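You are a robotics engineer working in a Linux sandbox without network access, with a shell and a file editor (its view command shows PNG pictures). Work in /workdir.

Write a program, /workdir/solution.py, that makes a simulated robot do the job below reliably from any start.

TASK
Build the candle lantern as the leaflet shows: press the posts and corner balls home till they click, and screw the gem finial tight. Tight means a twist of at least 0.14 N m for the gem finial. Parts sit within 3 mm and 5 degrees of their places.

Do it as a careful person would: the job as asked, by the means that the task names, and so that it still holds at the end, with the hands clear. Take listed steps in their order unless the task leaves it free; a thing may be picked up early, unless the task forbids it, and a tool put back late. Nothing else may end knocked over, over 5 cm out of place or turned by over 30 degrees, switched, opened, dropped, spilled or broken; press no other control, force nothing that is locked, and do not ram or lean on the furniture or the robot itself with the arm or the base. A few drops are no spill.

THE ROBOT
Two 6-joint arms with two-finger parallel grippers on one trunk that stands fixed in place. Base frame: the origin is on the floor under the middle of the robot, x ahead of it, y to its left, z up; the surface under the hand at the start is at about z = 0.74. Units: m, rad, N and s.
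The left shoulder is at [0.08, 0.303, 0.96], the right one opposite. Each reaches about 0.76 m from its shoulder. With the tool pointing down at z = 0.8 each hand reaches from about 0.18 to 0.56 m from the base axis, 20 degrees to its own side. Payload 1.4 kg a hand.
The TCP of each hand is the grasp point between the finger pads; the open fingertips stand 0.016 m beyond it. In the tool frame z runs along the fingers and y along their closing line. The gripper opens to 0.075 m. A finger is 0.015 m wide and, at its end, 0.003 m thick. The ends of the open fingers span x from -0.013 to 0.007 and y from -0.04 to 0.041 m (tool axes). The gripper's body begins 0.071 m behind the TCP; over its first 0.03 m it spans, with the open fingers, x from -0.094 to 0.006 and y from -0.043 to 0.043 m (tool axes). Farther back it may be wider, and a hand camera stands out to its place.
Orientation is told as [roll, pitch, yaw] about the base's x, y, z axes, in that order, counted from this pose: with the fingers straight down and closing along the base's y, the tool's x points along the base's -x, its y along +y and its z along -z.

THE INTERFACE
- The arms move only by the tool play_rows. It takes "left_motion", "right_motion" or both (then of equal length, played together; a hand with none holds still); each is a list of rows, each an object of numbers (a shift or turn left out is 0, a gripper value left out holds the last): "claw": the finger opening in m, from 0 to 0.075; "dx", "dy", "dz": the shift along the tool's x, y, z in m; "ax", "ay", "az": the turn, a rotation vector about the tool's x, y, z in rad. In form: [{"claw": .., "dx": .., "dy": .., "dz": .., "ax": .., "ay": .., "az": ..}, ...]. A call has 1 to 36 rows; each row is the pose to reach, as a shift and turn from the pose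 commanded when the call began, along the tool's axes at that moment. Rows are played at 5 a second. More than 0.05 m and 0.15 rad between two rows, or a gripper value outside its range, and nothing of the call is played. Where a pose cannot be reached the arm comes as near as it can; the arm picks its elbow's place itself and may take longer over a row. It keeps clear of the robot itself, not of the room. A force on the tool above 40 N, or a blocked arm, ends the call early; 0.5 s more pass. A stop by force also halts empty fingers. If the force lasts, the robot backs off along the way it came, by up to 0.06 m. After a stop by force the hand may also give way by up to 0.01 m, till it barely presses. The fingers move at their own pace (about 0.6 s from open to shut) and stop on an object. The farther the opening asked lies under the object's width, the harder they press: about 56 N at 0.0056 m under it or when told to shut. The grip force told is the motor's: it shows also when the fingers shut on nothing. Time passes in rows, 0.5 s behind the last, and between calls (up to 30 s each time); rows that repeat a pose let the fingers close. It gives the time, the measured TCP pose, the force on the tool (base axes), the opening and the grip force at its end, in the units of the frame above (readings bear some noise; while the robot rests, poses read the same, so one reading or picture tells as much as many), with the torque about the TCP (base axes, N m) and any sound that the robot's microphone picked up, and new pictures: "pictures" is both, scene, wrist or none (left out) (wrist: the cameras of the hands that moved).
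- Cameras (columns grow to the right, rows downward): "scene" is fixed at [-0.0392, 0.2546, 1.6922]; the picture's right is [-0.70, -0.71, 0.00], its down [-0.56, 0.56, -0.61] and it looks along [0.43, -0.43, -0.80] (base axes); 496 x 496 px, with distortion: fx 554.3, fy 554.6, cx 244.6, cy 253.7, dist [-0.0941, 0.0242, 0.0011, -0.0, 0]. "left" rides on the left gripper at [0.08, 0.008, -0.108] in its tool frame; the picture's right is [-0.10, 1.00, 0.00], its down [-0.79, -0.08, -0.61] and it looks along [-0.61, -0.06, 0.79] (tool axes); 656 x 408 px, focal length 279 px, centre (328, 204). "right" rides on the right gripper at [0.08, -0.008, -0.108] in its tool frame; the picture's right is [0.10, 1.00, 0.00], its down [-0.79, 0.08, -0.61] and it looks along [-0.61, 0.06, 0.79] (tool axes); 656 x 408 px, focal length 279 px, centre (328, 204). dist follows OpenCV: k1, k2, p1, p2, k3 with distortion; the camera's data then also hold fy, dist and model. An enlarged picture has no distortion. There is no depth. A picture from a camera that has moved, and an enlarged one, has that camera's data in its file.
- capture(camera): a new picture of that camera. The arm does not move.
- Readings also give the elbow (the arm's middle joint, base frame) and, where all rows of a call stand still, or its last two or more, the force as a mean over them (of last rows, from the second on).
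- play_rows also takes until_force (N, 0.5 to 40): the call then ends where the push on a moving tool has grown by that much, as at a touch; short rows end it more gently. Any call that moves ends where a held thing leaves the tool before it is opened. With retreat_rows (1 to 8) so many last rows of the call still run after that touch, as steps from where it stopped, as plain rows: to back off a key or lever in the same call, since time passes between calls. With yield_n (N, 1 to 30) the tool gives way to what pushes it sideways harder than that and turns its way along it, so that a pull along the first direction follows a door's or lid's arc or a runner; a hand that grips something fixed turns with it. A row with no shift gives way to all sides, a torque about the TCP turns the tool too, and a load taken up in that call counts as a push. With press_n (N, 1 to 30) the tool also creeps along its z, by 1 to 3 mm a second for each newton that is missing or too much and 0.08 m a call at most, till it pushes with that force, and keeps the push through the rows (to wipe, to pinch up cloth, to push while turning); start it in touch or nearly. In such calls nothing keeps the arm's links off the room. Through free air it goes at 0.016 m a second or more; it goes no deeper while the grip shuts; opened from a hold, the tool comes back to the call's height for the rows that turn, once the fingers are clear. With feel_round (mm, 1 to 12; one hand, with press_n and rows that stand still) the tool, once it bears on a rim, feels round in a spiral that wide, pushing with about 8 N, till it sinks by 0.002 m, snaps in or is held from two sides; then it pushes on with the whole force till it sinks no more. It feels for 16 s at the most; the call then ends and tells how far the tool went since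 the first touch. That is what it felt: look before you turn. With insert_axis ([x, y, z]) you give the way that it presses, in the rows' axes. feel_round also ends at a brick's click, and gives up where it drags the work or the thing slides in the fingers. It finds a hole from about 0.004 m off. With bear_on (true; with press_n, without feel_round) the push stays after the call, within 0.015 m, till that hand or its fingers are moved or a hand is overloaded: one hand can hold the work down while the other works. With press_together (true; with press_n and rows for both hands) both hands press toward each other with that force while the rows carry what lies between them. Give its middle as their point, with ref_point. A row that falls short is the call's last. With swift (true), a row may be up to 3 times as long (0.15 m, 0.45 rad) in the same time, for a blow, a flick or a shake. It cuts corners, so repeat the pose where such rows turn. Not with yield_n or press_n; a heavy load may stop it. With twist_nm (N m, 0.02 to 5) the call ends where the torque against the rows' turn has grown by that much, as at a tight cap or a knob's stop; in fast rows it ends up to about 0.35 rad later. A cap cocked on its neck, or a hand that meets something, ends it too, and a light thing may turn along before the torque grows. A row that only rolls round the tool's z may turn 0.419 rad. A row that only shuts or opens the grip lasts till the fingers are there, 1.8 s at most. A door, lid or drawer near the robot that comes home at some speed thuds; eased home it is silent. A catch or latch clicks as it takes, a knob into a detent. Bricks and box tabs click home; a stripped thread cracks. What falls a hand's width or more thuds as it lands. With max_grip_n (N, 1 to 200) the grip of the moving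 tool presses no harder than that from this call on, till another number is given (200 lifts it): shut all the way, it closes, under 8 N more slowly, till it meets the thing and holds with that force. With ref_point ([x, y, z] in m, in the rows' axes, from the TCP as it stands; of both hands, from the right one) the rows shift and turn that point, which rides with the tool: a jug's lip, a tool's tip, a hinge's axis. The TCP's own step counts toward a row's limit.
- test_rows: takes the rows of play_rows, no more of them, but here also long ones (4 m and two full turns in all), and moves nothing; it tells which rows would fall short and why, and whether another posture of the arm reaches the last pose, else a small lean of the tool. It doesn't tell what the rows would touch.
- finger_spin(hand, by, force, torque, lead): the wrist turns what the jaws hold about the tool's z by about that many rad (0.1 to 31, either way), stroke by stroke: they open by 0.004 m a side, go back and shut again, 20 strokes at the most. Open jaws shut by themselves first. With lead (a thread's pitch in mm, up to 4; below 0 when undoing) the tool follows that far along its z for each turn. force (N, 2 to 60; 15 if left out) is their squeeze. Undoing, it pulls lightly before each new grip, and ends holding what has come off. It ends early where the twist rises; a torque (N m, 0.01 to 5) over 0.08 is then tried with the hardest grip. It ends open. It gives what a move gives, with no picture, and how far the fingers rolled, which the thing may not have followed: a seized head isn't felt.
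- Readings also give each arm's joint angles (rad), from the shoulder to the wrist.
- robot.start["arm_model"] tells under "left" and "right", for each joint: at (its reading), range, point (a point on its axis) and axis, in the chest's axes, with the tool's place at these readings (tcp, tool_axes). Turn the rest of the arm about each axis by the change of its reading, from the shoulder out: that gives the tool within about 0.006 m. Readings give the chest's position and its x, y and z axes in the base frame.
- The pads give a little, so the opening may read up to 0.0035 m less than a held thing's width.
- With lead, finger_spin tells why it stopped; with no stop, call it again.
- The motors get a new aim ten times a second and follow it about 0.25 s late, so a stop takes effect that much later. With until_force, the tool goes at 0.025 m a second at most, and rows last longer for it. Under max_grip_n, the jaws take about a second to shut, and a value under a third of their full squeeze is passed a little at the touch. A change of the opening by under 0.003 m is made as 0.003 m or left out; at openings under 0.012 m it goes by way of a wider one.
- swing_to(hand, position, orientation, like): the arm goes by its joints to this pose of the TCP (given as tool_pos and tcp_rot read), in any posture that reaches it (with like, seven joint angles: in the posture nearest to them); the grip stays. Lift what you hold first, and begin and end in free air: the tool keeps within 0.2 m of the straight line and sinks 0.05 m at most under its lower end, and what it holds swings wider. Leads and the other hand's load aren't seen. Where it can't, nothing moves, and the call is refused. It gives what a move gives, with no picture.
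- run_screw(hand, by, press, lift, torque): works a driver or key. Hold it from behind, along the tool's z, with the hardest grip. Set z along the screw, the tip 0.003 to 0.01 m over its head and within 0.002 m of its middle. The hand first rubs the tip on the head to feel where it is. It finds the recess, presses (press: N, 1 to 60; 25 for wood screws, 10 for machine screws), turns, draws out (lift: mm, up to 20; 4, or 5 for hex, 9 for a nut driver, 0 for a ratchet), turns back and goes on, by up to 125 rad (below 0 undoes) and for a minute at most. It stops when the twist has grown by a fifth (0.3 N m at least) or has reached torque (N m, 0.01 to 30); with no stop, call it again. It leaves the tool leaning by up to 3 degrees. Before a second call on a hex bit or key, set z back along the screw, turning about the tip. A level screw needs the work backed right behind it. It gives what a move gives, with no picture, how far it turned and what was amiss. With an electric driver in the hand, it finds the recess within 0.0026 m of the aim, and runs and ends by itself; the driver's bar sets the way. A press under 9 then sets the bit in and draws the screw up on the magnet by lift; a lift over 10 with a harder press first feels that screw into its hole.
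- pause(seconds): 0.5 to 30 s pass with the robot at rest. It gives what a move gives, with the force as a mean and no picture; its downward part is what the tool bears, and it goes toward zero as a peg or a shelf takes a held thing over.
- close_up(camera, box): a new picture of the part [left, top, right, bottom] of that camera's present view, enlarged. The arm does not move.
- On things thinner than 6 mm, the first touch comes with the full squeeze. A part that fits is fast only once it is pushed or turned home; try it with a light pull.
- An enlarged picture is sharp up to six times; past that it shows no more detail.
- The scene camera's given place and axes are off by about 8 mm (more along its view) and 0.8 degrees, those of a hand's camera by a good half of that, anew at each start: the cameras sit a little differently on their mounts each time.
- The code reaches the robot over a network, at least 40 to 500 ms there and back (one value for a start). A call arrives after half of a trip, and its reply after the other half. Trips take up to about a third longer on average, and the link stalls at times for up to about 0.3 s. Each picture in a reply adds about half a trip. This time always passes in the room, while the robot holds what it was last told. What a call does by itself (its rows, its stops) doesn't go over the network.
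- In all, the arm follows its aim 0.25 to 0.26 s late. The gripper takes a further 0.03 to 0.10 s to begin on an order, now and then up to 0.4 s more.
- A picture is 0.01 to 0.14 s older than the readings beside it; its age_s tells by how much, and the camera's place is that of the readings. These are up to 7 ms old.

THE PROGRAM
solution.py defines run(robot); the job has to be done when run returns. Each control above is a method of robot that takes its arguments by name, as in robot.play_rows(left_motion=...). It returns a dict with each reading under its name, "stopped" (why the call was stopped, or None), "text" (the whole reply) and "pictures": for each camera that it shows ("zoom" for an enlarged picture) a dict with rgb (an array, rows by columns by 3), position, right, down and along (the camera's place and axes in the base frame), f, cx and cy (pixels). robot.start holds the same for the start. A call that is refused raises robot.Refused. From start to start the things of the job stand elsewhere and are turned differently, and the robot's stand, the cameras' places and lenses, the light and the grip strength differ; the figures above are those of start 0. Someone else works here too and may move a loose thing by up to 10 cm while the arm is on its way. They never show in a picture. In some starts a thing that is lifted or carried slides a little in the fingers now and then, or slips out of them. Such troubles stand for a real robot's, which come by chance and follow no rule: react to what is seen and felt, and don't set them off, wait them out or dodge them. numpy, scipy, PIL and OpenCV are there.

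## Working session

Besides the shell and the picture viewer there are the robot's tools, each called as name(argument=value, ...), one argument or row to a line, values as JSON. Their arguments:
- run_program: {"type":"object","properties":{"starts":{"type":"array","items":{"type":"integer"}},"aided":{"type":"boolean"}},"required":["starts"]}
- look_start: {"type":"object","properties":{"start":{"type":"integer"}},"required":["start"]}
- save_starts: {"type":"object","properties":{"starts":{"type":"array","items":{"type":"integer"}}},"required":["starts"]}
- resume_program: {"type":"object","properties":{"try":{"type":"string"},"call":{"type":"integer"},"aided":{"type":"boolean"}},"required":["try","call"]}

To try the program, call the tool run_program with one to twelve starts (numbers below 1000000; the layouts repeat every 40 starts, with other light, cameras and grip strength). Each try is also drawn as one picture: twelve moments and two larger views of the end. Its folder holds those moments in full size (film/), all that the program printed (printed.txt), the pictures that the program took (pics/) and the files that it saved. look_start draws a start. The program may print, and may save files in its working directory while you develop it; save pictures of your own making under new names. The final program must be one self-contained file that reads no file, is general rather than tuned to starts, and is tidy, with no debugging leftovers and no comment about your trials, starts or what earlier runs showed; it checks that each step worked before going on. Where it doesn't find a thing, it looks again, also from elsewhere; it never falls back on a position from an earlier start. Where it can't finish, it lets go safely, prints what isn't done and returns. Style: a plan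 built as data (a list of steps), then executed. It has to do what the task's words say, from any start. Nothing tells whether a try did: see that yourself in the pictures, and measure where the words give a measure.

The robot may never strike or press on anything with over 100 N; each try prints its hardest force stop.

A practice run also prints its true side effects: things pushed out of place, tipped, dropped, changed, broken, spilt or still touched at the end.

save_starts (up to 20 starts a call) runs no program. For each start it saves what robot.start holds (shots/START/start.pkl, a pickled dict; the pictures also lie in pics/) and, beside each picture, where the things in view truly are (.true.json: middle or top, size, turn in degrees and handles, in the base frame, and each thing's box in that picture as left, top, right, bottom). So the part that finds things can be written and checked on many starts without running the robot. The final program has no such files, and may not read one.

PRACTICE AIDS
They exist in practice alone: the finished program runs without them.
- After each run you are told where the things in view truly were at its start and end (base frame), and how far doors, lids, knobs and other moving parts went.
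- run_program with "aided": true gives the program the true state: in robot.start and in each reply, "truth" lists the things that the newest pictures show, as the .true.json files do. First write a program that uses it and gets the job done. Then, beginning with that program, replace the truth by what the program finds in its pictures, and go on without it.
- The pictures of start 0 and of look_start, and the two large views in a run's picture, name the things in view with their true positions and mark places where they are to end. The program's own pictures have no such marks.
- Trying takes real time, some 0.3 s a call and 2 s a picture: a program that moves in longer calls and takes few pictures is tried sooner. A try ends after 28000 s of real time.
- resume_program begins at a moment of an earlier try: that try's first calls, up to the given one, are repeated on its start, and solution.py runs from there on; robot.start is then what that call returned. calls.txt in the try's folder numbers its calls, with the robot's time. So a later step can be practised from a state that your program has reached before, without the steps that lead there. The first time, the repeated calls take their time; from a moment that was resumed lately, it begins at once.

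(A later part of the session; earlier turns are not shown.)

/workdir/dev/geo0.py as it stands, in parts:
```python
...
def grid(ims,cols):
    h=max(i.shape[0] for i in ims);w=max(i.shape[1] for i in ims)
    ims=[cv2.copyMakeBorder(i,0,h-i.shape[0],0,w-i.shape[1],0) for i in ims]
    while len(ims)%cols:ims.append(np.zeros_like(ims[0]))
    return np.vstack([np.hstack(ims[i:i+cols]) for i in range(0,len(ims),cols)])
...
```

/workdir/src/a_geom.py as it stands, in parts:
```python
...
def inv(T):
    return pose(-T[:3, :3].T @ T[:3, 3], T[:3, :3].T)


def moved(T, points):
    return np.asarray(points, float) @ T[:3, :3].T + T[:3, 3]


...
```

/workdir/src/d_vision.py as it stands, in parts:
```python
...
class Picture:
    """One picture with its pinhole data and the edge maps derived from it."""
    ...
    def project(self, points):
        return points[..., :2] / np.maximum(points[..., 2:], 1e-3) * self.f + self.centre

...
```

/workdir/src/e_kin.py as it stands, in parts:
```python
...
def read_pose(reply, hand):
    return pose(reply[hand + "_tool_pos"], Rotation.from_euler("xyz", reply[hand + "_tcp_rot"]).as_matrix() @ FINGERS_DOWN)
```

```bash
cd /workdir && cat src/d_vision.py src/e_kin.py dev/geo0.py dev/ex2.py
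```

```text
# ---------------------------------------------------------------------------
# Pictures and the fitting of shapes to them
# ---------------------------------------------------------------------------

DIRECTIONS = 12


class Picture:
    """One picture with its pinhole data and the edge maps derived from it."""

    def __init__(self, data):
        self.rgb = np.asarray(data["rgb"], np.float32)
        self.height, self.width = self.rgb.shape[:2]
        self.f, self.centre = data["f"], np.array([data["cx"], data["cy"]]) - 0.5
        axes = np.array([data["right"], data["down"], data["along"]]).T
        self.read_pose = pose(data["position"], Rotation.from_matrix(axes).as_matrix())
        self.soft = cv2.GaussianBlur(self.rgb, (0, 0), 0.8)
        wide = cv2.GaussianBlur(self.rgb, (0, 0), 1.2)
        self.slopes = [cv2.Sobel(wide, cv2.CV_32F, 1 - k, k) / 8 for k in (0, 1)]
        steepness = np.sqrt((self.slopes[0] ** 2 + self.slopes[1] ** 2).mean(2))
        self.floor = float(np.clip(2.2 * np.median(steepness), 1.5, 4.0))
        self.maps = {}

    def project(self, points):
        return points[..., :2] / np.maximum(points[..., 2:], 1e-3) * self.f + self.centre

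    def rays(self, pixels):
        flat = (np.asarray(pixels, float) - self.centre) / self.f
        return unit(np.concatenate([flat, np.ones(flat.shape[:-1] + (1,))], -1))

    def shows(self, points, border=3):
        u, v = np.moveaxis(self.project(points), -1, 0)
        return ((points[..., 2] > 0.03) & (u > border) & (v > border)
                & (u < self.width - 1 - border) & (v < self.height - 1 - border))

    def sample(self, pixels):
        pixels = np.asarray(pixels, np.float32)
        return cv2.remap(self.soft, pixels.reshape(len(pixels), -1, 2), None, cv2.INTER_LINEAR,
                         borderMode=cv2.BORDER_REPLICATE).reshape(pixels.shape[:-1] + (3,))

    def edge_maps(self, slack):
        """Per direction, how well an edge within about slack pixels stands out from its surroundings."""
        if 0 not in self.maps:
            xx, yy, xy = ((a * b).mean(2) for a, b in ((self.slopes[0],) * 2, (self.slopes[1],) * 2, self.slopes))
            root = np.sqrt((xx - yy) ** 2 + 4 * xy ** 2)
            strength = root / (root + self.floor ** 2)
            angle = np.arctan2(2 * xy, xx - yy)
            self.maps[0] = np.array([strength * np.maximum(np.cos(angle - 2 * math.pi * k / DIRECTIONS), 0) ** 4
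                                     for k in range(DIRECTIONS)], np.float32)
        if slack not in self.maps:
            disc = cv2.getStructuringElement(cv2.MORPH_ELLIPSE, (2 * (slack // 2) + 1,) * 2)
            near = [cv2.GaussianBlur(cv2.dilate(m, disc), (0, 0), 0.5 * slack) for m in self.maps[0]]
            self.maps[slack] = np.array([m - 0.5 * cv2.blur(m, (8 * slack + 15,) * 2) for m in near])
        return self.maps[slack]

    def edge_score(self, slack, pixels, directions):
        u, v = np.rint(pixels[..., 0]).astype(np.int32), np.rint(pixels[..., 1]).astype(np.int32)
        inside = (u >= 0) & (v >= 0) & (u < self.width) & (v < self.height)
        index = (directions * self.height + v) * self.width + u
        return self.edge_maps(slack).take(index, mode="clip") * inside


def direction_bins(normals):
    return np.rint(np.arctan2(normals[..., 1], normals[..., 0]) * DIRECTIONS / math.pi).astype(np.int32) % DIRECTIONS


class Outline:
    """The edges of a shape at pose T that a camera can see, as they would lie in a picture."""

    def __init__(self, picture, camera, shape, T, screens=(), limit=500):
        self.picture = picture
        eye, to_camera = camera[:3, 3], inv(camera)
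        own_eye = moved(inv(T), eye)
        points, tangents, weights, dark = shape.edges(own_eye)
        self.whole = weights.sum()
        keep = np.flatnonzero(picture.shows(moved(to_camera @ T, points), 5))
        keep = keep[~shape.hides(own_eye, points[keep])]
        for screen, place, margin in screens:
            keep = keep[~screen.hides(moved(inv(place), eye), moved(inv(place) @ T, points[keep]), margin)]
        self.seen = weights[keep].sum()
        if len(keep) > limit:
            keep = keep[np.linspace(0, len(keep) - 1, limit).astype(int)]
        self.points, self.weights, self.dark = points[keep], weights[keep], dark[keep]
        world = moved(T, self.points)
        c = moved(to_camera, world)
        self.pixels = picture.project(c)
        lens = np.zeros((len(c), 2, 3))
        lens[:, 0, 0] = lens[:, 1, 1] = 1
        lens[:, :, 2] = -c[:, :2] / c[:, 2:]
        self.scale = picture.f / c[:, 2]
        lens = lens * self.scale[:, None, None] @ to_camera[:3, :3]
        self.flow = np.concatenate([lens, np.cross((world - T[:3, 3])[:, None], lens)], 2)
        along = np.einsum("nij,nj->ni", lens, tangents[keep] @ T[:3, :3].T)
        self.weights = self.weights * np.clip(1.5 * np.linalg.norm(along, axis=1) / self.scale, 0, 1)
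        self.along = unit(along)
        self.normals = self.along[:, ::-1] * [1, -1]
        self.jacobian = np.einsum("ni,nij->nj", self.normals, self.flow)

    def candidates(self, reach):
        """Offsets and strengths of the picture's edges on a line across each point."""
        steps = np.arange(-reach - 2, reach + 3.0)
        pixels = (self.pixels[:, None, None] + steps[:, None, None] * self.normals[:, None, None]
                  + np.array([-2.0, 0, 2])[:, None] * self.along[:, None, None])
        colours = self.picture.sample(pixels)
        across = (colours[:, 2:] - colours[:, :-2]).mean(2) / 2
        lengthwise = (colours[:, 1:-1, 2] - colours[:, 1:-1, 0]) / 4
        steep = np.sqrt((across ** 2).mean(2))
        left, mid, right = steep[:, :-2], steep[:, 1:-1], steep[:, 2:]
        offsets = steps[2:-2] + np.clip(0.5 * (left - right) / np.minimum(left - 2 * mid + right, -1e-6), -0.5, 0.5)
        strength = mid ** 2 / (mid ** 2 + self.picture.floor ** 2 + 6 * (lengthwise[:, 1:-1] ** 2).mean(2))
        wrong_side = self.dark[:, None] * across[:, 1:-1].sum(2) > 0
        strength = strength * ((mid > left) & (mid >= right)) * np.where(wrong_side, 0.15, 1)
        return offsets, strength * (0.6 + 0.4 * mid / (mid.max(1, keepdims=True) + 1e-6))


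class Fit:
    """A fitted pose; info is what the pictures alone tell about it, around the point T nudged by pull."""

    def __init__(self, T, info=None, pull=None, support=0.0, seen=0.0, score=-1.0):
        self.T, self.info, self.pull, self.support, self.seen, self.score = T, info, pull, support, seen, score


def rough_steps(outlines, cov, wanted):
    """The few most promising steps from the outlines' pose, by a coarse-to-fine random search."""
    flow = np.concatenate([o.flow for o in outlines])
    values, vectors = np.linalg.eigh(cov)
    root = vectors * np.sqrt(np.maximum(values, 0))
    _, travel, axes = np.linalg.svd((flow @ root).reshape(-1, 6) / math.sqrt(len(flow)), full_matrices=False)
    root = root @ axes.T
    slack = 2
    while np.prod(np.maximum(2.2 * travel / slack, 1)) > 3000:
        slack *= 2
    rng = np.random.default_rng(0)
    cells = np.prod(np.maximum(2.2 * travel / slack, 1))
    draws = rng.normal(size=(int(200 + 3 * cells), 6)) * np.where(travel > slack / 3, 1.25, 0)
    draws[0] = 0
    while True:
        score = 0
        for o in outlines:
            shifts = (draws @ (o.flow @ root).reshape(-1, 6).T).astype(np.float32).reshape(len(draws), -1, 2)
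            score = score + o.picture.edge_score(slack, o.pixels + shifts, direction_bins(o.normals)) @ o.weights
        score = score / sum(o.weights.sum() for o in outlines) - 0.004 * (draws ** 2).sum(1)
        draws, best = draws[np.argsort(-score)], []
        while len(draws) and len(best) < (wanted if slack == 1 else 12):
            best.append(draws[0])
            draws = draws[np.linalg.norm((draws - draws[0]) * travel, axis=1) > max(2.5, slack)]
        if slack == 1:
            return [root @ z for z in best]
        jitter = rng.normal(size=(150, 1, 6)) * np.minimum(0.45 * slack / np.maximum(travel, 1e-9), 0.8)
        jitter[0] = 0
        draws, slack = (np.array(best) + jitter).reshape(-1, 6), slack // 2


def refine(pictures, camera, shape, start, prior, cov, screens):
    """Pulls the shape's edges onto the pictures' edges, from a start within a few pixels."""
    T, stiffness = start, np.linalg.inv(cov)
    for widths in ((2.0, 1.6, 1.3, 1.0), (1.0, 0.8, 0.8, 0.8)):
        outlines = [o for o in (Outline(p, camera, shape, T, screens) for p in pictures) if len(o.points) > 3]
        if not outlines:
            return Fit(T)
        offsets, strength = (np.concatenate(part) for part in zip(*(o.candidates(6) for o in outlines)))
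        jacobian, weights, scale = (np.concatenate([getattr(o, name) for o in outlines])
                                    for name in ("jacobian", "weights", "scale"))
        variance = (0.4 ** 2 + (0.08 * MM * scale) ** 2) * max(4, weights.sum() / 30)
        step, away = np.zeros(6), gap(T, prior)
        for width in widths:
            misfit = offsets - (jacobian @ step)[:, None]
            match = strength * np.exp(-0.5 * misfit ** 2 / (width ** 2 + (0.1 * MM * scale[:, None]) ** 2))
            share = match / (match.sum(1, keepdims=True) + 0.15)
            trust = weights * share.sum(1) / variance
            target = (share * offsets).sum(1) / np.maximum(share.sum(1), 1e-9)
            info, pull = jacobian.T * trust @ jacobian, jacobian.T @ (trust * target)
            step = np.linalg.solve(info + stiffness, pull - stiffness @ away)
        T = nudged(T, step)
    support = weights @ match.max(1) / weights.sum()
    away = gap(T, prior)
    seen = min(1.0, sum(o.seen for o in outlines) / outlines[0].whole)
    return Fit(T, info, pull - info @ step, support, seen, support - 0.004 * away @ stiffness @ away)


def fit_shape(pictures, camera, shape, T, cov, screens=(), tries=3):
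    """The pose near T (covariance cov) at which the shape explains the pictures best."""
    outlines = [o for o in (Outline(p, camera, shape, T, screens, 200) for p in pictures) if len(o.points) > 3]
    if not outlines:
        return Fit(T)
    fits = [refine(pictures, camera, shape, nudged(T, step), T, cov, screens)
            for step in rough_steps(outlines, cov, tries)]
    return max(fits, key=lambda fit: fit.score)


# ---------------------------------------------------------------------------
# Kinematics
# ---------------------------------------------------------------------------

class Chain:
    """One arm's geometry. Joints: swing, shoulder, elbow, wrist pitch, wrist side, roll."""

    def __init__(self, model, chest):
        used = [k for k, axis in enumerate(model["axis"]) if any(axis)]
        at, limits = np.array(model["at"])[used], np.array(model["range"])[used]
        base, shoulder, elbow, wrist, side, _ = np.array(model["point"])[used] + chest
        axes, reach = np.array(model["tool_axes"]), np.array(model["tcp"]) + chest - wrist
        pitch_axis, side_axis = np.array(model["axis"])[used][[3, 4]]
        link = unit(np.cross(pitch_axis, side_axis))
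        link *= np.sign(link @ (side - wrist))
        self.base = np.r_[base[:2], shoulder[2]]
        self.offset = np.linalg.norm((shoulder - base)[:2])
        self.upper, self.fore = np.linalg.norm(elbow - shoulder), np.linalg.norm(wrist - elbow)
        self.link = link @ (side - wrist)
        self.hand = axes @ (reach - self.link * link) * [1, 0, 1]
        self.crook = at[2] - math.acos(unit(elbow - shoulder) @ unit(wrist - elbow))
        half = np.diff(limits, axis=1)[:, 0] / 2
        self.low = np.r_[-2.5, limits[1, 0], self.crook, -half[3:]]
        self.high = np.r_[2.5, limits[1:3, 1], half[3:]]

    def frames(self, q):
        """Joint points (..., 6, 3), joint axes (..., 6, 3) and the tool pose (..., 4, 4)."""
        q = np.asarray(q, float)[..., None]
        swing, shoulder, elbow, pitch, side, roll = np.moveaxis(q, -2, 0)
        out = np.concatenate([np.cos(swing), np.sin(swing), 0 * swing], -1)
        across = np.cross(UP, out)

        def way(angle):
            return np.sin(angle) * out + np.cos(angle) * UP

        total = shoulder + elbow + pitch
        points = [self.base + 0 * out, self.base + self.offset * out]
        for length, angle in ((self.upper, shoulder), (self.fore, shoulder + elbow - self.crook), (self.link, total)):
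            points.append(points[-1] + length * way(angle))
        back = way(total + math.pi / 2)
        z = np.cos(side) * way(total) - np.sin(side) * across
        x = np.cos(roll) * back + np.sin(roll) * np.cross(z, back)
        T = np.zeros(q.shape[:-2] + (4, 4))
        T[..., :3, :] = np.stack([x, np.cross(z, x), z, points[-1] + self.hand[0] * x + self.hand[2] * z], -1)
        T[..., 3, 3] = 1
        return np.stack(points + points[-1:], -2), np.stack([UP + 0 * out, across, across, across, back, z], -2), T

    def tool(self, q):
        return self.frames(q)[2]

    def jacobian(self, q):
        points, axes, T = self.frames(q)
        return np.vstack([np.cross(axes, T[:3, 3] - points).T, axes.T])

    def solve(self, T):
        """Joint angles for tool poses, and the room (rad) to the nearest limit; below 0 is out of reach."""
        x, z = T[..., :3, 0], T[..., :3, 2]
        hub = T[..., :3, 3] - self.hand[0] * x - self.hand[2] * z - self.base
        swing = np.arctan2(hub[..., 1], hub[..., 0])
        out = np.stack([np.cos(swing), np.sin(swing), 0 * swing], -1)
        side = -np.arcsin(np.clip((z * np.cross(UP, out)).sum(-1), -1, 1))
        total = np.arctan2((z * out).sum(-1), z[..., 2]) % (2 * math.pi)
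        back = np.cos(total)[..., None] * out - np.sin(total)[..., None] * UP
        roll = np.arctan2((x * np.cross(z, back)).sum(-1), (x * back).sum(-1))
        far = np.hypot(hub[..., 0], hub[..., 1]) - self.offset - self.link * np.sin(total)
        high = hub[..., 2] - self.link * np.cos(total)
        cosine = (far ** 2 + high ** 2 - self.upper ** 2 - self.fore ** 2) / (2 * self.upper * self.fore)
        bend = np.arccos(np.clip(cosine, -1, 1))
        shoulder = np.arctan2(far, high) - np.arctan2(self.fore * np.sin(bend), self.upper + self.fore * np.cos(bend))
        q = np.stack([swing, shoulder, bend + self.crook, total - shoulder - bend - self.crook, side, roll], -1)
        room = np.minimum(q - self.low, self.high - q)
        room[..., 2] = np.minimum(4 * (1 - cosine), self.high[2] - q[..., 2])
        return q, room.min(-1)


def read_pose(reply, hand):
    return pose(reply[hand + "_tool_pos"], Rotation.from_euler("xyz", reply[hand + "_tcp_rot"]).as_matrix() @ FINGERS_DOWN)
# parametric shapes for measuring
CORN=[(1,1),(-1,1),(-1,-1),(1,-1)]
PAR=dict(
 plinth=dict(b=70,zb=5,h=66,zt=21,ro=31.7,ri=27.1,zr=26,s=50,sw=5.25),
 frame=dict(o=64,i=37,zt=14,s=53,pr=2.9,pz=20.6,pr2=2,pz2=21.7),
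 roof=dict(b=40,zb=3,c=12,zc=29,zt=43,sr=3,sz=52),
 cup=dict(ro=26,ri=21,zt=24),
 candle=dict(r=19,zt=49,fr=4,fz=55,ft=67),
 ball=dict(r=11.5,cut=8.5,hr=4),
 finial=dict(r0=7.4,r1=13,z1=7,r2=13,z2=16,r3=6.5,z3=24),
 post=dict(h=9,g=2,g2=4,zf=94,zt=98,dr=3.5,dz=103,dr2=2,dz2=105,pw=5,pz=-10,pw2=3.5,pz2=-12),
 pane=dict(w=44,t=1.5,h=98))
def make(kind,**k):
    p=type('P',(),{**PAR[kind],**k})
    s=Shape()
    if kind=='plinth':
        s.lathe([(0,1,0),(p.b,1,.2),(p.b,p.zb,.5),(p.h,p.zb,0),(p.h,p.zt,1),(0,p.zt,0)],4,ribs=.5)
        s.lathe([(p.h,p.zt,0),(p.ro,p.zt,.2),(p.ro,p.zr,.6),(p.ri,p.zr,.6),(p.ri,p.zt,0)],ribs=0)
        for c in CORN:s.lathe([(9,p.zt,0),(p.sw,p.zt,2),(p.sw,10,0)],4,np.array(c)*p.s,ribs=0,dark=1)
        s.block([(p.h,0),(p.h,p.zt)],4).block([(p.b,0),(p.b,p.zb)],4)
    if kind=='frame':
        s.lathe([(p.i,p.zt,0),(p.i,0,.3),(p.o,0,.5),(p.o,p.zt,1),(p.i,p.zt,1),(p.i,0,0)],4,ribs=.5)
        for n,c in enumerate(CORN):
            s.lathe([(9,p.zt,0),(p.pr,p.zt,1),(p.pr,p.pz,0),(p.pr2,p.pz2,1),(0,p.pz2,0)],0,np.array(c)*p.s)
            s.solid(box_corners((p.i,p.o),(-p.o,p.o),(0,p.zt))@turn(UP*n*math.pi/2))
    if kind=='roof':
        s.lathe([(0,0,0),(p.b,0,.3),(p.b,p.zb,1),(p.c,p.zc,.7),(p.c,p.zt,1),(0,p.zt,0)],4)
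        s.lathe([(9,p.zt,0),(p.sr,p.zt,1),(p.sr,p.sz,0),(2,p.sz+1,.5),(0,p.sz+1,0)])
        s.block([(p.b,0),(p.b,p.zb),(p.c,p.zc)],4).block([(p.c,p.zc),(p.c,p.zt)],4)
    if kind=='cup':
        s.lathe([(0,0,0),(p.ro,0,.7),(p.ro,p.zt,1),(p.ri,p.zt,1),(p.ri,4,0)]).block([(p.ro,0),(p.ro,p.zt)])
    if kind=='candle':
        s.lathe([(0,0,0),(p.r,0,1),(p.r,p.zt,1),(0,p.zt,0)]).block([(p.r,0),(p.r,p.zt)])
        s.lathe([(1.5,p.zt+1,0),(p.fr,p.fz,0),(0.7,p.ft,0)])
    if kind=='ball':
        s.spheres.append((p.r*MM,-p.cut*MM))
    if kind=='finial':
        pr=[(0,0,0),(p.r0,0,1),(p.r1,p.z1,1),(p.r2,p.z2,1),(p.r3,p.z3,1),(0,p.z3,0)]
        s.lathe(pr,8,phase=0).block([q[:2] for q in pr[1:-1]],8,phase=0)
    if kind=='post':
        for n in range(4):
            R=turn(UP*n*math.pi/2);X,Y,Z=R.T
            def L(a,b,na,nb,w=1,d=0):s.line(R@a,R@b,na,nb,w,d)
            L([p.h,p.h,0],[p.h,p.h,p.zt],X,Y)
            for u,v,U,V in(([1,0,0],[0,1,0],X,Y),([0,1,0],[1,0,0],Y,X)):
                u=np.array(u);v=np.array(v)
                L(u*p.h+v*p.g,u*p.h+v*p.g+UP*p.zf,U,-V,.7)
                L(u*p.h+v*p.g+UP*p.zf,u*p.h+v*p.g2+UP*p.zt,U,-V+UP/2,1)
                L(u*p.h+v*p.g2+UP*p.zt,(u+v)*p.h+UP*p.zt,U,UP,2)
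                L(u*p.h+v*p.g2+UP*p.zt,(u+v)*p.g2+UP*p.zt,UP,-V+UP/2,2)
                L(u*p.h+v*p.g,(u+v)*p.h,U,-UP,2)
            s.solid(np.vstack([box_corners((p.g,p.h),(p.g,p.h),(0,p.zf)),box_corners((p.g2,p.h),(p.g2,p.h),(p.zt,))])@R.T)
        s.lathe([(9,p.zt,0),(p.dr,p.zt,1),(p.dr,p.dz,0),(p.dr2,p.dz2,1),(0,p.dz2,0)]).block([(p.dr,p.zt),(p.dr,p.dz),(p.dr2,p.dz2)])
        s.lathe([(0,p.pz2,0),(p.pw2,p.pz2,1),(p.pw,p.pz,1),(p.pw,0,0)],4).block([(4,0),(4,p.zt)],4)
    if kind=='pane':
        s.lathe([(0,0,0),(1,0,1),(1,p.h,1),(0,p.h,0)],4,stretch=(p.w,p.t)).solid(box_corners((-p.w,p.w),(-p.t,p.t),(0,p.h)))
    return s
def draw(pic,camera,items,z=1,gamma=0.8):
    im=(255*(pic.rgb[:,:,::-1]/255.)**gamma).astype(np.uint8)
    im=cv2.resize(im,None,fx=z,fy=z,interpolation=cv2.INTER_CUBIC)
    for it in items:
        shape,T,col=it[:3]
        o=Outline(pic,camera,shape,T,it[3] if len(it)>3 else (),2000)
        for u in o.pixels:cv2.circle(im,tuple(np.int32(((u+.5)*z-.5)*16)),10,col,-1,cv2.LINE_AA,4)
    return im
def grid(ims,cols):
    h=max(i.shape[0] for i in ims);w=max(i.shape[1] for i in ims)
    ims=[cv2.copyMakeBorder(i,0,h-i.shape[0],0,w-i.shape[1],0) for i in ims]
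    while len(ims)%cols:ims.append(np.zeros_like(ims[0]))
    return np.vstack([np.hstack(ims[i:i+cols]) for i in range(0,len(ims),cols)])
def cam_cov(camera,T,shift,angle):
    A=np.eye(6);A[:3,3:]=-cross_matrix(T[:3,3]-camera[:3,3])
    return A@spread(shift,angle)@A.T
np.set_printoptions(suppress=True,linewidth=200,precision=3)
import pickle,time
np.set_printoptions(suppress=True,linewidth=200,precision=3)
class Ex:
    def __init__(s,robot):
        s.r=robot;s.last=st=robot.start;s.log=[]
        s.k={h:Chain(st['arm_model'][h],np.array([0,0,.96])) for h in('left','right')}
        s.cmd={h:read_pose(st,h) for h in s.k}
        s.mount={h:inv(read_pose(st,h))@pose(st['pictures'][h]['position'],np.array([st['pictures'][h][n] for n in('right','down','along')]).T) for h in s.k}
        s.truth={}
        for t in st.get('truth',[]):s.truth.setdefault(t['name'],[]).append(t)
    def rows(s,h,Ts,claw=None):
        out=[]
        for T in Ts:
            D=inv(s.cmd[h])@T
            row={k:float(v) for k,v in zip(('dx','dy','dz','ax','ay','az'),np.r_[D[:3,3],turn_of(D[:3,:3])])}
            if claw is not None:row['claw']=claw
            out.append(row)
        return out
    def play(s,h,Ts,claw=None,tag='',**kw):
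        while Ts:
            r=s.r.play_rows(**{h+'_motion':s.rows(h,Ts[:36],claw)},**kw)
            s.cmd[h]=Ts[:36][-1];s.last=r;Ts=Ts[36:]
            s.log.append(dict(tag=tag,h=h,cmd=s.cmd[h],r={k:v for k,v in r.items() if k!='pictures'}))
            if r['stopped']:
                print('STOPPED',tag,r['stopped']);s.cmd[h]=read_pose(r,h);break
        return r
    def go(s,h,T,claw=None,**kw):
        k=s.k[h];a=k.solve(s.cmd[h])[0];b,room=k.solve(T)
        if room<0:print('unreach',h,T[:3,3],b)
        n=1
        while True:
            Ts=list(k.tool(np.linspace(a,b,n+1)));g=np.array([gap(x,y) for x,y in zip(Ts,Ts[1:])])
            if np.linalg.norm(g[:,:3],axis=1).max()<.04 and np.linalg.norm(g[:,3:],axis=1).max()<.14:break
            n+=1
        return s.play(h,Ts[1:]+Ts[-1:],claw,**kw)
    def line(s,h,T,step=.01,claw=None,**kw):
        g=gap(T,s.cmd[h]);n=max(1,math.ceil(max(np.linalg.norm(g[:3])/step,np.linalg.norm(g[3:])/.12)))
        return s.play(h,[nudged(s.cmd[h],g*i/n) for i in range(1,n+1)]+[T],claw,**kw)
    def err(s,h,T=None):
        g=gap(read_pose(s.last,h),s.cmd[h] if T is None else T);return np.round(g[:3]/MM,1),np.round(g[3:]/DEG,2)
    def shot(s,h,X=None,z=1,tag=''):
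        if z==1:r=s.r.capture(camera=h)
        else:
            c=moved(inv(read_pose(s.last,h)@s.mount[h]),X);u,v=c[:2]/c[2]*279.2+[328,204]
            w,hh=328/z,204/z;u=min(max(u,w),656-w);v=min(max(v,hh),408-hh)
            r=s.r.close_up(camera=h,box=[u-w,v-hh,u+w,v+hh])
        p=list(r['pictures'].values())[0]
        s.log.append(dict(tag=tag,h=h,pic=p,cmd=s.cmd[h],r={k:v for k,v in s.last.items() if k!='pictures'},truth=r.get('truth')))
        return p
    def view(s,h,target,dist,yaw,tilt,pix=(328,110),lean=0):
        loc=moved(s.mount[h],unit([(pix[0]-328)/279.2,(pix[1]-204)/279.2,1])*dist)
        T=tool_pose([0,0,0],yaw*DEG,tilt*DEG,lean*DEG);T[:3,3]=np.array(target)-T[:3,:3]@loc
        return T
    def save(s,name='log.pkl'):
        pickle.dump(dict(start=dict(s.r.start),log=s.log),open(name,'wb'))
```

```bash
cd /workdir && cat dev/t5.py dev/t4.py dev/t6.py dev/shapefit.py dev/e5.py; ls start0/pics pics tmp | head -120; cat start0/pics/000_right.json
```

```text
import pickle,time
for f in('src/a_geom.py','src/b_shape.py','src/d_vision.py','src/e_kin.py','dev/geo0.py'):exec(open(f).read())
out=pickle.load(open('tmp/calib.pkl','rb'))
def torque(ch,q):
    pts,ax,T=ch.frames(q)
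    ms=[(1,(pts[1]+pts[2])/2,1.2),(2,(pts[2]+pts[3])/2,0.8),(3,(pts[3]+pts[4])/2,.45),(4,pts[4]+.03*T[:3,2],.4),(5,pts[4]+.09*T[:3,2],.4)]
    return np.array([sum(np.cross(c-pts[j],[0,0,-9.81*m])@ax[j] for k,c,m in ms if k>=j) for j in range(6)])
for st,D in out.items():
  for h in('right','left'):
    ch=Chain(D['model'][h],np.array([0,0,.96]));O=[o for o in D['O'] if o['h']==h and o['sup']>.5]
    M=inv(O[0]['tool'])@O[0]['cam'];A=[];Y=[];raw=[]
    for o in O:
        q=ch.solve(o['tool'])[0];o['q']=q;cam=o['tool']@M;true=D['W'][o['kind']]@inv(o['rel']);y=gap(true,cam)
        tt=gap(true@inv(M),o['tool']);raw.append(tt)
        pts,ax,T=ch.frames(q);J=np.vstack([np.cross(ax,cam[:3,3]-pts).T,ax.T]);tau=torque(ch,q)
        mount=np.kron(np.eye(2),T[:3,:3]);base=np.eye(6);base[:3,3:]=-cross_matrix(cam[:3,3]-ch.base)
        ob=np.zeros((6,6));k=0 if o['kind']=='plinth' else 3
        ob[:3,k]=[1,0,0];ob[:3,k+1]=[0,1,0];ob[:3,k+2]=np.cross(UP,cam[:3,3]-D['W'][o['kind']][:3,3]);ob[5,k+2]=1
        dq=ch.solve(o['cmd'])[0]-q
        o['X']=dict(off=(J,.05),mount=(mount,np.r_[[.005]*3,[.01]*3]),obj=(ob,np.array([.0004,.0004,.006]*2)),flex=(J*tau,.02),base=(base,np.r_[[.003]*3,[.01]*3]),back=(J*np.tanh(tau/.1),.01),move=(J*np.tanh(dq/.002),.01),gain=(J*(q-[0,.6,1.5,.8,0,0]),.02),sin=(J*np.sin(q),.02),cos=(J*np.cos(q),.02),
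           links=(np.vstack([np.array([unit(pts[2]-pts[1]),unit(pts[3]-pts[2]),unit(pts[4]-pts[3])]).T,np.zeros((3,3))]),.003))
        # error seen at the tool
        S=np.eye(6);S[:3,3:]=-cross_matrix(D['W'][o['kind']][:3,3]-cam[:3,3]);o['S']=S;o['y']=y
    raw=np.array(raw);print(st,h,len(O),'raw tool mean',raw.mean(0)/[MM,MM,MM,DEG,DEG,DEG],'sd',raw.std(0)/[MM,MM,MM,DEG,DEG,DEG])
    for names in(['off','mount','obj'],['off','mount','obj','flex'],['off','mount','obj','flex','base','links'],['off','mount','obj','flex','back'],['off','mount','obj','flex','move'],['off','mount','obj','flex','sin','cos'],['off','mount','obj','flex','back','move','sin','cos','base','links']):
        Wt=np.r_[[1/.0007]*3,[1/.003]*3]
        A=np.vstack([Wt[:,None]*(o['S']@np.hstack([o['X'][n][0] for n in names])) for o in O]);y=np.concatenate([Wt*(o['S']@o['y']) for o in O])
        pr=np.concatenate([np.broadcast_to(O[0]['X'][n][1],O[0]['X'][n][0].shape[1]) for n in names])
        x=np.linalg.solve(A.T@A+np.diag(pr**-2.),A.T@y);r=(y-A@x).reshape(-1,6)/Wt
        print('   ',names[3:],r.std(0)/[MM,MM,MM,DEG,DEG,DEG])
    i=0
    for n in names:
        k=O[0]['X'][n][0].shape[1];print('      ',n,np.round(x[i:i+k]*1000,1),end='');i+=k
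    print()
import pickle,time
for f in('src/a_geom.py','src/b_shape.py','src/d_vision.py','src/e_kin.py','dev/geo0.py'):exec(open(f).read())
out={}
for st in (2,3,18):
  D=pickle.load(open(f'runs/007_start{st}/log.pkl','rb'))
  tr={t['name']:t for t in D['start']['truth']};O=[];W={}
  for kind,name in(('plinth','lantern plinth'),('frame','top frame')):
    t=tr[name];T=pose([*t['centre'][:2],t['foot_top_z'][0]])@yawed(t['yaw']*DEG);s=make(kind);W[kind]=T
    for e in [e for e in D['log'] if 'pic' in e and e['tag']==kind]:
        pic=Picture(e['pic']);cam=pic.read_pose;cov=cam_cov(cam,T,6*MM,3*DEG)
        f=fit_shape([pic],cam,s,T,cov)
        O.append(dict(kind=kind,h=e['h'],cam=cam,rel=inv(cam)@f.T,info=f.info,sup=f.support,tool=read_pose(e['r'],e['h']),cmd=e['cmd'],r=e['r']))
  out[st]=dict(O=O,W=W,model=D['start']['arm_model'])
  print(st,np.round([o['sup'] for o in O],2))
pickle.dump(out,open('tmp/calib.pkl','wb'))
import pickle,time
for f in('src/a_geom.py','src/b_shape.py','src/d_vision.py','src/e_kin.py','dev/geo0.py'):exec(open(f).read())
D=pickle.load(open(f'runs/007_start3/log.pkl','rb'))
E=[e for e in D['log'] if 'pic' in e and e['tag']=='fingers' and e['h']=='right']
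ims=[]
for e in [E[i] for i in (0,1,4,5,6,7)]:
    ims.append((255*(e['pic']['rgb'][:,:,::-1]/255.)**.55).astype(np.uint8));print(e['r']['right_opening'])
cv2.imwrite('tmp/a.png',grid(ims,2))
def shapefit(kind,views,free,widths=(4,3,2,1.5,1,1,.8,.8),verbose=True):
    """views: list of dict(pic,cam,T,cov,screens)"""
    par=dict(PAR[kind])
    for w in widths:
        s=make(kind,**par);ds=[make(kind,**{**par,n:par[n]+1e-4}) for n in free]
        H=np.eye(len(free))*1e-2;b=np.zeros(len(free));keep=[];sup=[]
        for v in views:
            sc=v.get('screens',())
            o=Outline(v['pic'],v['cam'],s,v['T'],sc,3000)
            if len(o.points)<10:continue
            D=[]
            for d in ds:
                o2=Outline(v['pic'],v['cam'],d,v['T'],sc,3000)
                if len(o2.points)==len(o.points):pp=o2.pixels
                else:pp=o2.pixels[np.argmin(((o.pixels[:,None]-o2.pixels[None])**2).sum(2),1)]
                x=((pp-o.pixels)*o.normals).sum(1)/1e-4;x[np.abs(x)>100]=0;D.append(x)
            D=np.array(D).T
            off,st=o.candidates(12);m=st*np.exp(-.5*off**2/w**2);sh=m/(m.sum(1,keepdims=True)+.15)
            tr=o.weights*sh.sum(1);t=(sh*off).sum(1)/np.maximum(sh.sum(1),1e-9)
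            K=np.linalg.inv(v['cov'])*1.0;A=o.jacobian.T*tr@o.jacobian+K;B=o.jacobian.T*tr@D;a=o.jacobian.T@(tr*t)-K@gap(v['T'],v['T0'])
            H+=D.T*tr@D-B.T@np.linalg.solve(A,B);b+=D.T@(tr*t)-B.T@np.linalg.solve(A,a);keep.append((v,A,B,a));sup.append(o.weights@m.max(1)/o.weights.sum())
        d=np.linalg.solve(H,b)
        for n,x in zip(free,d):par[n]+=x
        for v,A,B,a in keep:v['T']=nudged(v['T'],np.linalg.solve(A,a-B@d))
    print(kind,'sup %.2f'%np.mean(sup),{n:round(float(par[n]),2) for n in free})
    return par
def run(robot):
    x=Ex(robot);rng=np.random.default_rng(1)
    park={'left':tool_pose([.25,.5,1.0],.7),'right':tool_pose([.25,-.5,1.0],-.7)}
    for h in park:x.go(h,park[h])
    P=x.truth['lantern plinth'][0]['centre'];F=x.truth['top frame'][0]['centre']
    for h in('right','left'):
        for op in(.075,.05,.025,0.0):
            x.play(h,[x.cmd[h]]*3,claw=op);x.shot(h,tag='fingers');x.shot(h,moved(x.cmd[h],[0,0,0]),2,tag='fingers')
        for tag,C,N in(('plinth',P,24),('frame',F,12)):
            views=[]
            for i in range(4000):
                T=x.view(h,C,rng.uniform(.24,.36),rng.uniform(-150,150),rng.uniform(-25,50),(rng.uniform(250,400),rng.uniform(60,110)),rng.uniform(-15,15))
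                q,room=x.k[h].solve(T);cam=(T@x.mount[h])[:3,3];body=moved(T,[-.094,0,-.07])
                if room>.12 and min(T[2,3],cam[2]-.02,body[2]-.02)>.9 and T[0,3]>.26 and body[0]<F[0]+.15:views.append(T)
                if len(views)==N:break
            views.sort(key=lambda T:x.k[h].solve(T)[0][5])
            for T in views:
                x.go(h,T);d=np.linalg.norm((T@x.mount[h])[:3,3]-C)
                x.shot(h,C,d/.16,tag)
            print(h,tag,len(views),x.err(h))
        x.go(h,park[h])
    x.save()
pics:

start0/pics:
000_left.json
000_left.png
000_right.json
000_right.png
000_scene.json
000_scene.png

tmp:
a.png
b.png
calib.pkl
{"position": [0.2532, -0.3863, 1.0691], "right": [-0.1019, 0.9948, 0.0037], "down": [0.787, 0.0783, 0.6119], "along": [0.6084, 0.0653, -0.7909], "f": 279.2, "cx": 328.0, "cy": 204.0, "age_s": 0.041}
```

View /workdir/start0/pics/000_scene.png

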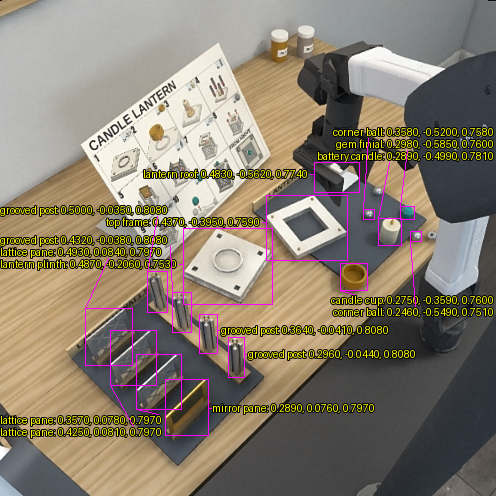

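```bash
cd /workdir && ls runs; for d in runs/00[1-3]*; do echo $d; ls $d $d/pics | head -60; done; cat shots/0/pics/000_scene.true.json | head -c 3000
```

```text
002_start0
003_start0
004_start0
005_start10
006_start5
007_start18
007_start2
007_start3
runs/002_start0
runs/002_start0:
calls.txt
film
film.png
pics
printed.txt
solution.py

runs/002_start0/pics:
000_left.json
000_left.png
000_right.json
000_right.png
000_scene.json
000_scene.png
001_zoom.json
001_zoom.png
002_zoom.json
002_zoom.png
003_zoom.json
003_zoom.png
004_zoom.json
004_zoom.png
005_zoom.json
005_zoom.png
006_zoom.json
006_zoom.png
007_zoom.json
007_zoom.png
008_zoom.json
008_zoom.png
runs/003_start0
runs/003_start0:
calls.txt
film
film.png
log.pkl
pics
printed.txt
solution.py

runs/003_start0/pics:
000_left.json
000_left.png
000_right.json
000_right.png
000_scene.json
000_scene.png
{"time_s": 0.0, "things": [{"name": "lantern plinth", "centre": [0.487, -0.206, 0.753], "size": [0.14, 0.14, 0.026], "yaw": -164.0, "tilt": 0, "foot_top_z": [0.74, 0.766], "box": [183, 228, 272, 304]}, {"name": "mirror pane", "centre": [0.289, 0.076, 0.797], "size": [0.088, 0.003, 0.098], "yaw": -88.0, "tilt": 2, "foot_top_z": [0.748, 0.846], "box": [165, 379, 208, 435]}, {"name": "lattice pane", "centre": [0.357, 0.078, 0.797], "size": [0.088, 0.003, 0.098], "yaw": -88.0, "tilt": 2, "foot_top_z": [0.748, 0.846], "box": [136, 354, 181, 409]}, {"name": "lattice pane", "centre": [0.425, 0.081, 0.797], "size": [0.088, 0.003, 0.098], "yaw": -88.0, "tilt": 2, "foot_top_z": [0.748, 0.846], "box": [110, 330, 156, 385]}, {"name": "lattice pane", "centre": [0.493, 0.084, 0.797], "size": [0.088, 0.003, 0.098], "yaw": -88.0, "tilt": 2, "foot_top_z": [0.748, 0.846], "box": [85, 308, 132, 365]}, {"name": "candle cup", "centre": [0.275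, -0.359, 0.76], "size": [0.052, 0.052, 0.024], "yaw": 64.0, "tilt": 0, "foot_top_z": [0.748, 0.772], "box": [340, 263, 367, 290]}, {"name": "battery candle", "centre": [0.289, -0.499, 0.781], "size": [0.038, 0.038, 0.067], "yaw": -176.0, "tilt": 0, "foot_top_z": [0.748, 0.815], "box": [378, 218, 401, 245]}, {"name": "top frame", "centre": [0.437, -0.395, 0.759], "size": [0.128, 0.128, 0.022], "yaw": -15.0, "tilt": 0, "foot_top_z": [0.748, 0.77], "box": [266, 195, 347, 260]}, {"name": "lantern roof", "centre": [0.483, -0.562, 0.774], "size": [0.08, 0.08, 0.053], "yaw": -90.0, "tilt": 0, "foot_top_z": [0.748, 0.801], "box": [314, 162, 359, 192]}, {"name": "grooved post", "centre": [0.296, -0.044, 0.808], "size": [0.018, 0.018, 0.117], "yaw": -88.0, "tilt": 0, "foot_top_z": [0.75, 0.867], "box": [228, 337, 244, 377]}, {"name": "grooved post", "centre": [0.364, -0.041, 0.808], "size": [0.018, 0.018, 0.117], "yaw": -88.0, "tilt": 0, "foot_top_z": [0.75, 0.867], "box": [199, 314, 217, 353]}, {"name": "grooved post", "centre": [0.432, -0.038, 0.808], "size": [0.018, 0.018, 0.117], "yaw": -88.0, "tilt": 0, "foot_top_z": [0.75, 0.867], "box": [172, 292, 191, 332]}, {"name": "grooved post", "centre": [0.5, -0.035, 0.808], "size": [0.018, 0.018, 0.117], "yaw": -88.0, "tilt": 0, "foot_top_z": [0.75, 0.867], "box": [147, 271, 167, 312]}, {"name": "gem finial", "centre": [0.298, -0.585, 0.76], "size": [0.028, 0.028, 0.024], "yaw": -90.0, "tilt": 0, "foot_top_z": [0.748, 0.772], "box": [400, 206, 414, 219]}, {"name": "corner ball", "centre": [0.246, -0.549, 0.751], "size": [0.023, 0.023, 0.02], "yaw": 23.0, "tilt": 15, "foot_top_z": [0.738, 0.764], "box": [410, 231, 421, 241]}, {"name": "corner ball", "centre": [0.358, -0.52, 0.758], "size": [0.023, 0.023, 0.02], "yaw": 5.0, "tilt": 0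, "foot_top_z": [0.748, 0.768], "box": [363, 209, 374, 219]}]}
```

```bash
cd /workdir && python3 mont.py tmp/a.png 3 1 runs/002_start0/pics/00[1-6]_zoom.png; cat mont.py
```

```text
import sys
from PIL import Image, ImageDraw
def mont(files,out,cols,scale=1.0,label=True):
    ims=[Image.open(f).convert('RGB') for f in files]
    ims=[i.resize((int(i.width*scale),int(i.height*scale)),Image.LANCZOS) for i in ims]
    w=max(i.width for i in ims);h=max(i.height for i in ims)
    rows=(len(ims)+cols-1)//cols
    M=Image.new('RGB',(w*cols,h*rows))
    d=ImageDraw.Draw(M)
    for k,i in enumerate(ims):
        M.paste(i,((k%cols)*w,(k//cols)*h))
        if label: d.text(((k%cols)*w+3,(k//cols)*h+3),'/'.join(files[k].split('/')[-3::2]),fill=(255,0,0))
    M.save(out)
if __name__=='__main__':
    mont(sys.argv[4:],sys.argv[1],int(sys.argv[2]),float(sys.argv[3]))
```

View /workdir/tmp/a.png

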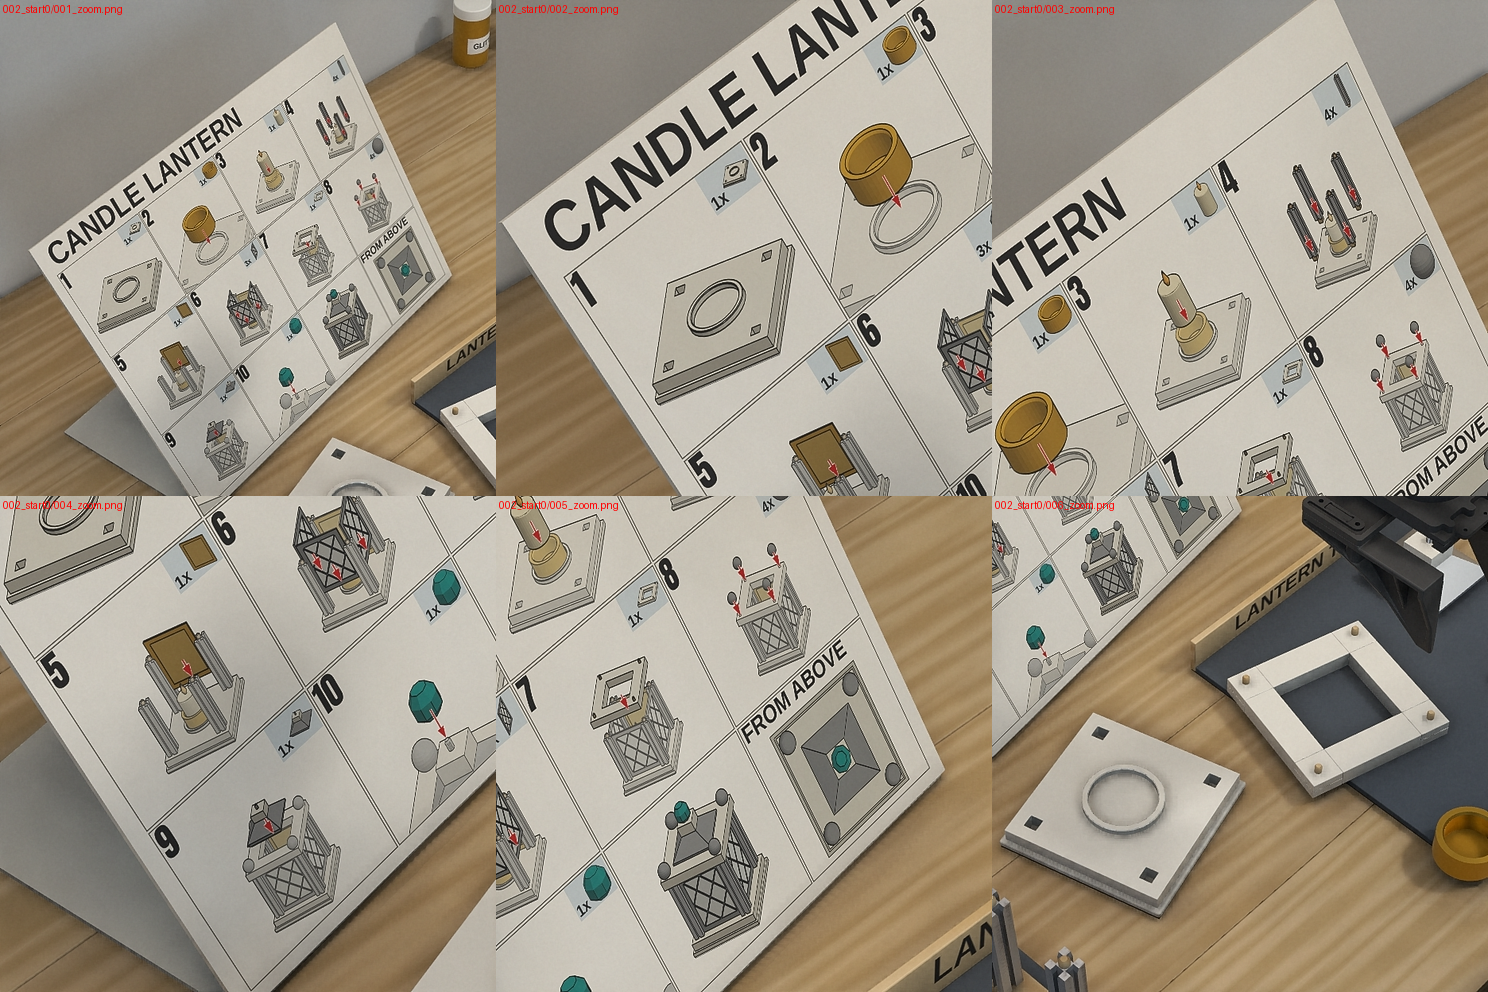

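```bash
cd /workdir && cat > dev/lay.py <<'E'
import json,glob,numpy as np
for s in range(20):
    T={}
    for f in glob.glob(f'shots/{s}/pics/*.true.json'):
        for t in json.load(open(f))['things']:T[(t['name'],tuple(t['centre']))]=t
    P=[t for t in T.values() if 'plinth' in t['name']]
    posts=sorted([t['centre'][:2] for t in T.values() if 'post' in t['name']])
    F=[t['centre'][:2] for t in T.values() if 'frame' in t['name']]
    if P:
        p=np.array(P[0]['centre'][:2]);print(s,p,'yaw %3.0f'%((P[0]['yaw']+45)%90-45),'R %.2f L %.2f'%(np.linalg.norm(p-[.06,-.3]),np.linalg.norm(p-[.06,.3])),'posts',posts[:1],posts[-1:],'frame',F)
    else:print(s,'no plinth',posts,F)
E
python3 dev/lay.py
cat > dev/t7.py <<'E'
import pickle,time
for f in('src/a_geom.py','src/b_shape.py','src/d_vision.py','src/e_kin.py','dev/geo0.py'):exec(open(f).read())
D=pickle.load(open(f'runs/007_start3/log.pkl','rb'))
E=[e for e in D['log'] if 'pic' in e and e['tag']=='fingers' and e['h']=='right']
ims=[]
for e in [E[i] for i in (0,1,5,7)]:
    im=(255*(e['pic']['rgb'][:,:,::-1]/255.)**.5).astype(np.uint8)
    pic=Picture(e['pic']);M=inv(pic.read_pose)@read_pose(e['r'],'right');w=e['r']['right_opening']/2
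    for s in(1,-1):
        for x,z,c in((.007,.016,(0,0,255)),(-.008,.016,(0,255,0)),(0,0,(255,0,0)),(-.013,0,(255,255,0)),(0.006,-.04,(0,255,255)),(0.006,-.071,(255,0,255))):
            u=pic.project(moved(M,[x,s*w,z]));cv2.circle(im,tuple(np.int32(u)),2,c,-1)
    ims.append(im)
cv2.imwrite('tmp/a.png',grid(ims,2))
E
python3 dev/t7.py
```

```text
0 [ 0.487 -0.206] yaw  16 R 0.44 L 0.66 posts [[0.296, -0.044]] [[0.5, -0.035]] frame [[0.437, -0.395]]
1 [ 0.4   -0.217] yaw  39 R 0.35 L 0.62 posts [[0.367, -0.058]] [[0.571, -0.042]] frame [[0.503, -0.425]]
2 [ 0.4   -0.069] yaw   8 R 0.41 L 0.50 posts [[0.331, 0.062]] [[0.535, 0.068]] frame [[0.48, -0.285]]
3 [ 0.377 -0.105] yaw  30 R 0.37 L 0.51 posts [[0.253, 0.049]] [[0.457, 0.051]] frame [[0.39, -0.297]]
4 [ 0.511 -0.227] yaw  -9 R 0.46 L 0.69 posts [[0.335, -0.033]] [[0.539, -0.032]] frame [[0.504, -0.415]]
5 [ 0.446 -0.132] yaw  -7 R 0.42 L 0.58 posts [[0.235, 0.04]] [[0.439, 0.052]] frame [[0.403, -0.299]]
6 [ 0.436 -0.208] yaw  13 R 0.39 L 0.63 posts [[0.345, -0.051]] [[0.549, -0.047]] frame [[0.504, -0.409]]
7 [ 0.475 -0.226] yaw   2 R 0.42 L 0.67 posts [[0.317, -0.038]] [[0.521, -0.043]] frame [[0.448, -0.442]]
8 [0.507 0.039] yaw  34 R 0.56 L 0.52 posts [[0.397, 0.208]] [[0.6, 0.215]] frame [[0.553, -0.175]]
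9 [ 0.423 -0.104] yaw -26 R 0.41 L 0.54 posts [[0.228, 0.062]] [[0.432, 0.053]] frame [[0.403, -0.325]]
10 [ 0.312 -0.111] yaw -23 R 0.32 L 0.48 posts [[0.241, 0.069]] [[0.445, 0.057]] frame [[0.403, -0.325]]
11 [ 0.47  -0.225] yaw  -4 R 0.42 L 0.67 posts [[0.326, -0.042]] [[0.53, -0.043]] frame [[0.503, -0.394]]
12 [ 0.508 -0.144] yaw  27 R 0.47 L 0.63 posts [[0.385, 0.009]] [[0.589, 0.006]] frame [[0.553, -0.375]]
13 [ 0.543 -0.099] yaw   6 R 0.52 L 0.63 posts [[0.383, 0.05]] [[0.587, 0.056]] frame [[0.553, -0.325]]
14 [0.465 0.16 ] yaw -42 R 0.61 L 0.43 posts [[0.388, 0.318]] [[0.592, 0.315]] frame [[0.558, -0.058]]
15 [ 0.347 -0.144] yaw -14 R 0.33 L 0.53 posts [[0.227, 0.017]] [[0.431, 0.008]] frame [[0.401, -0.37]]
16 [ 0.431 -0.168] yaw  -3 R 0.39 L 0.60 posts [[0.339, -0.008]] [[0.542, 0.006]] frame [[0.496, -0.365]]
17 [ 0.494 -0.193] yaw  -2 R 0.45 L 0.66 posts [[0.348, -0.052]] [[0.551, -0.035]] frame [[0.488, -0.388]]
18 [ 0.516 -0.041] yaw -21 R 0.52 L 0.57 posts [[0.345, 0.119]] [[0.549, 0.112]] frame [[0.493, -0.233]]
19 [ 0.404 -0.178] yaw   2 R 0.36 L 0.59 posts [[0.28, -0.039]] [[0.484, -0.039]] frame [[0.431, -0.368]]
```

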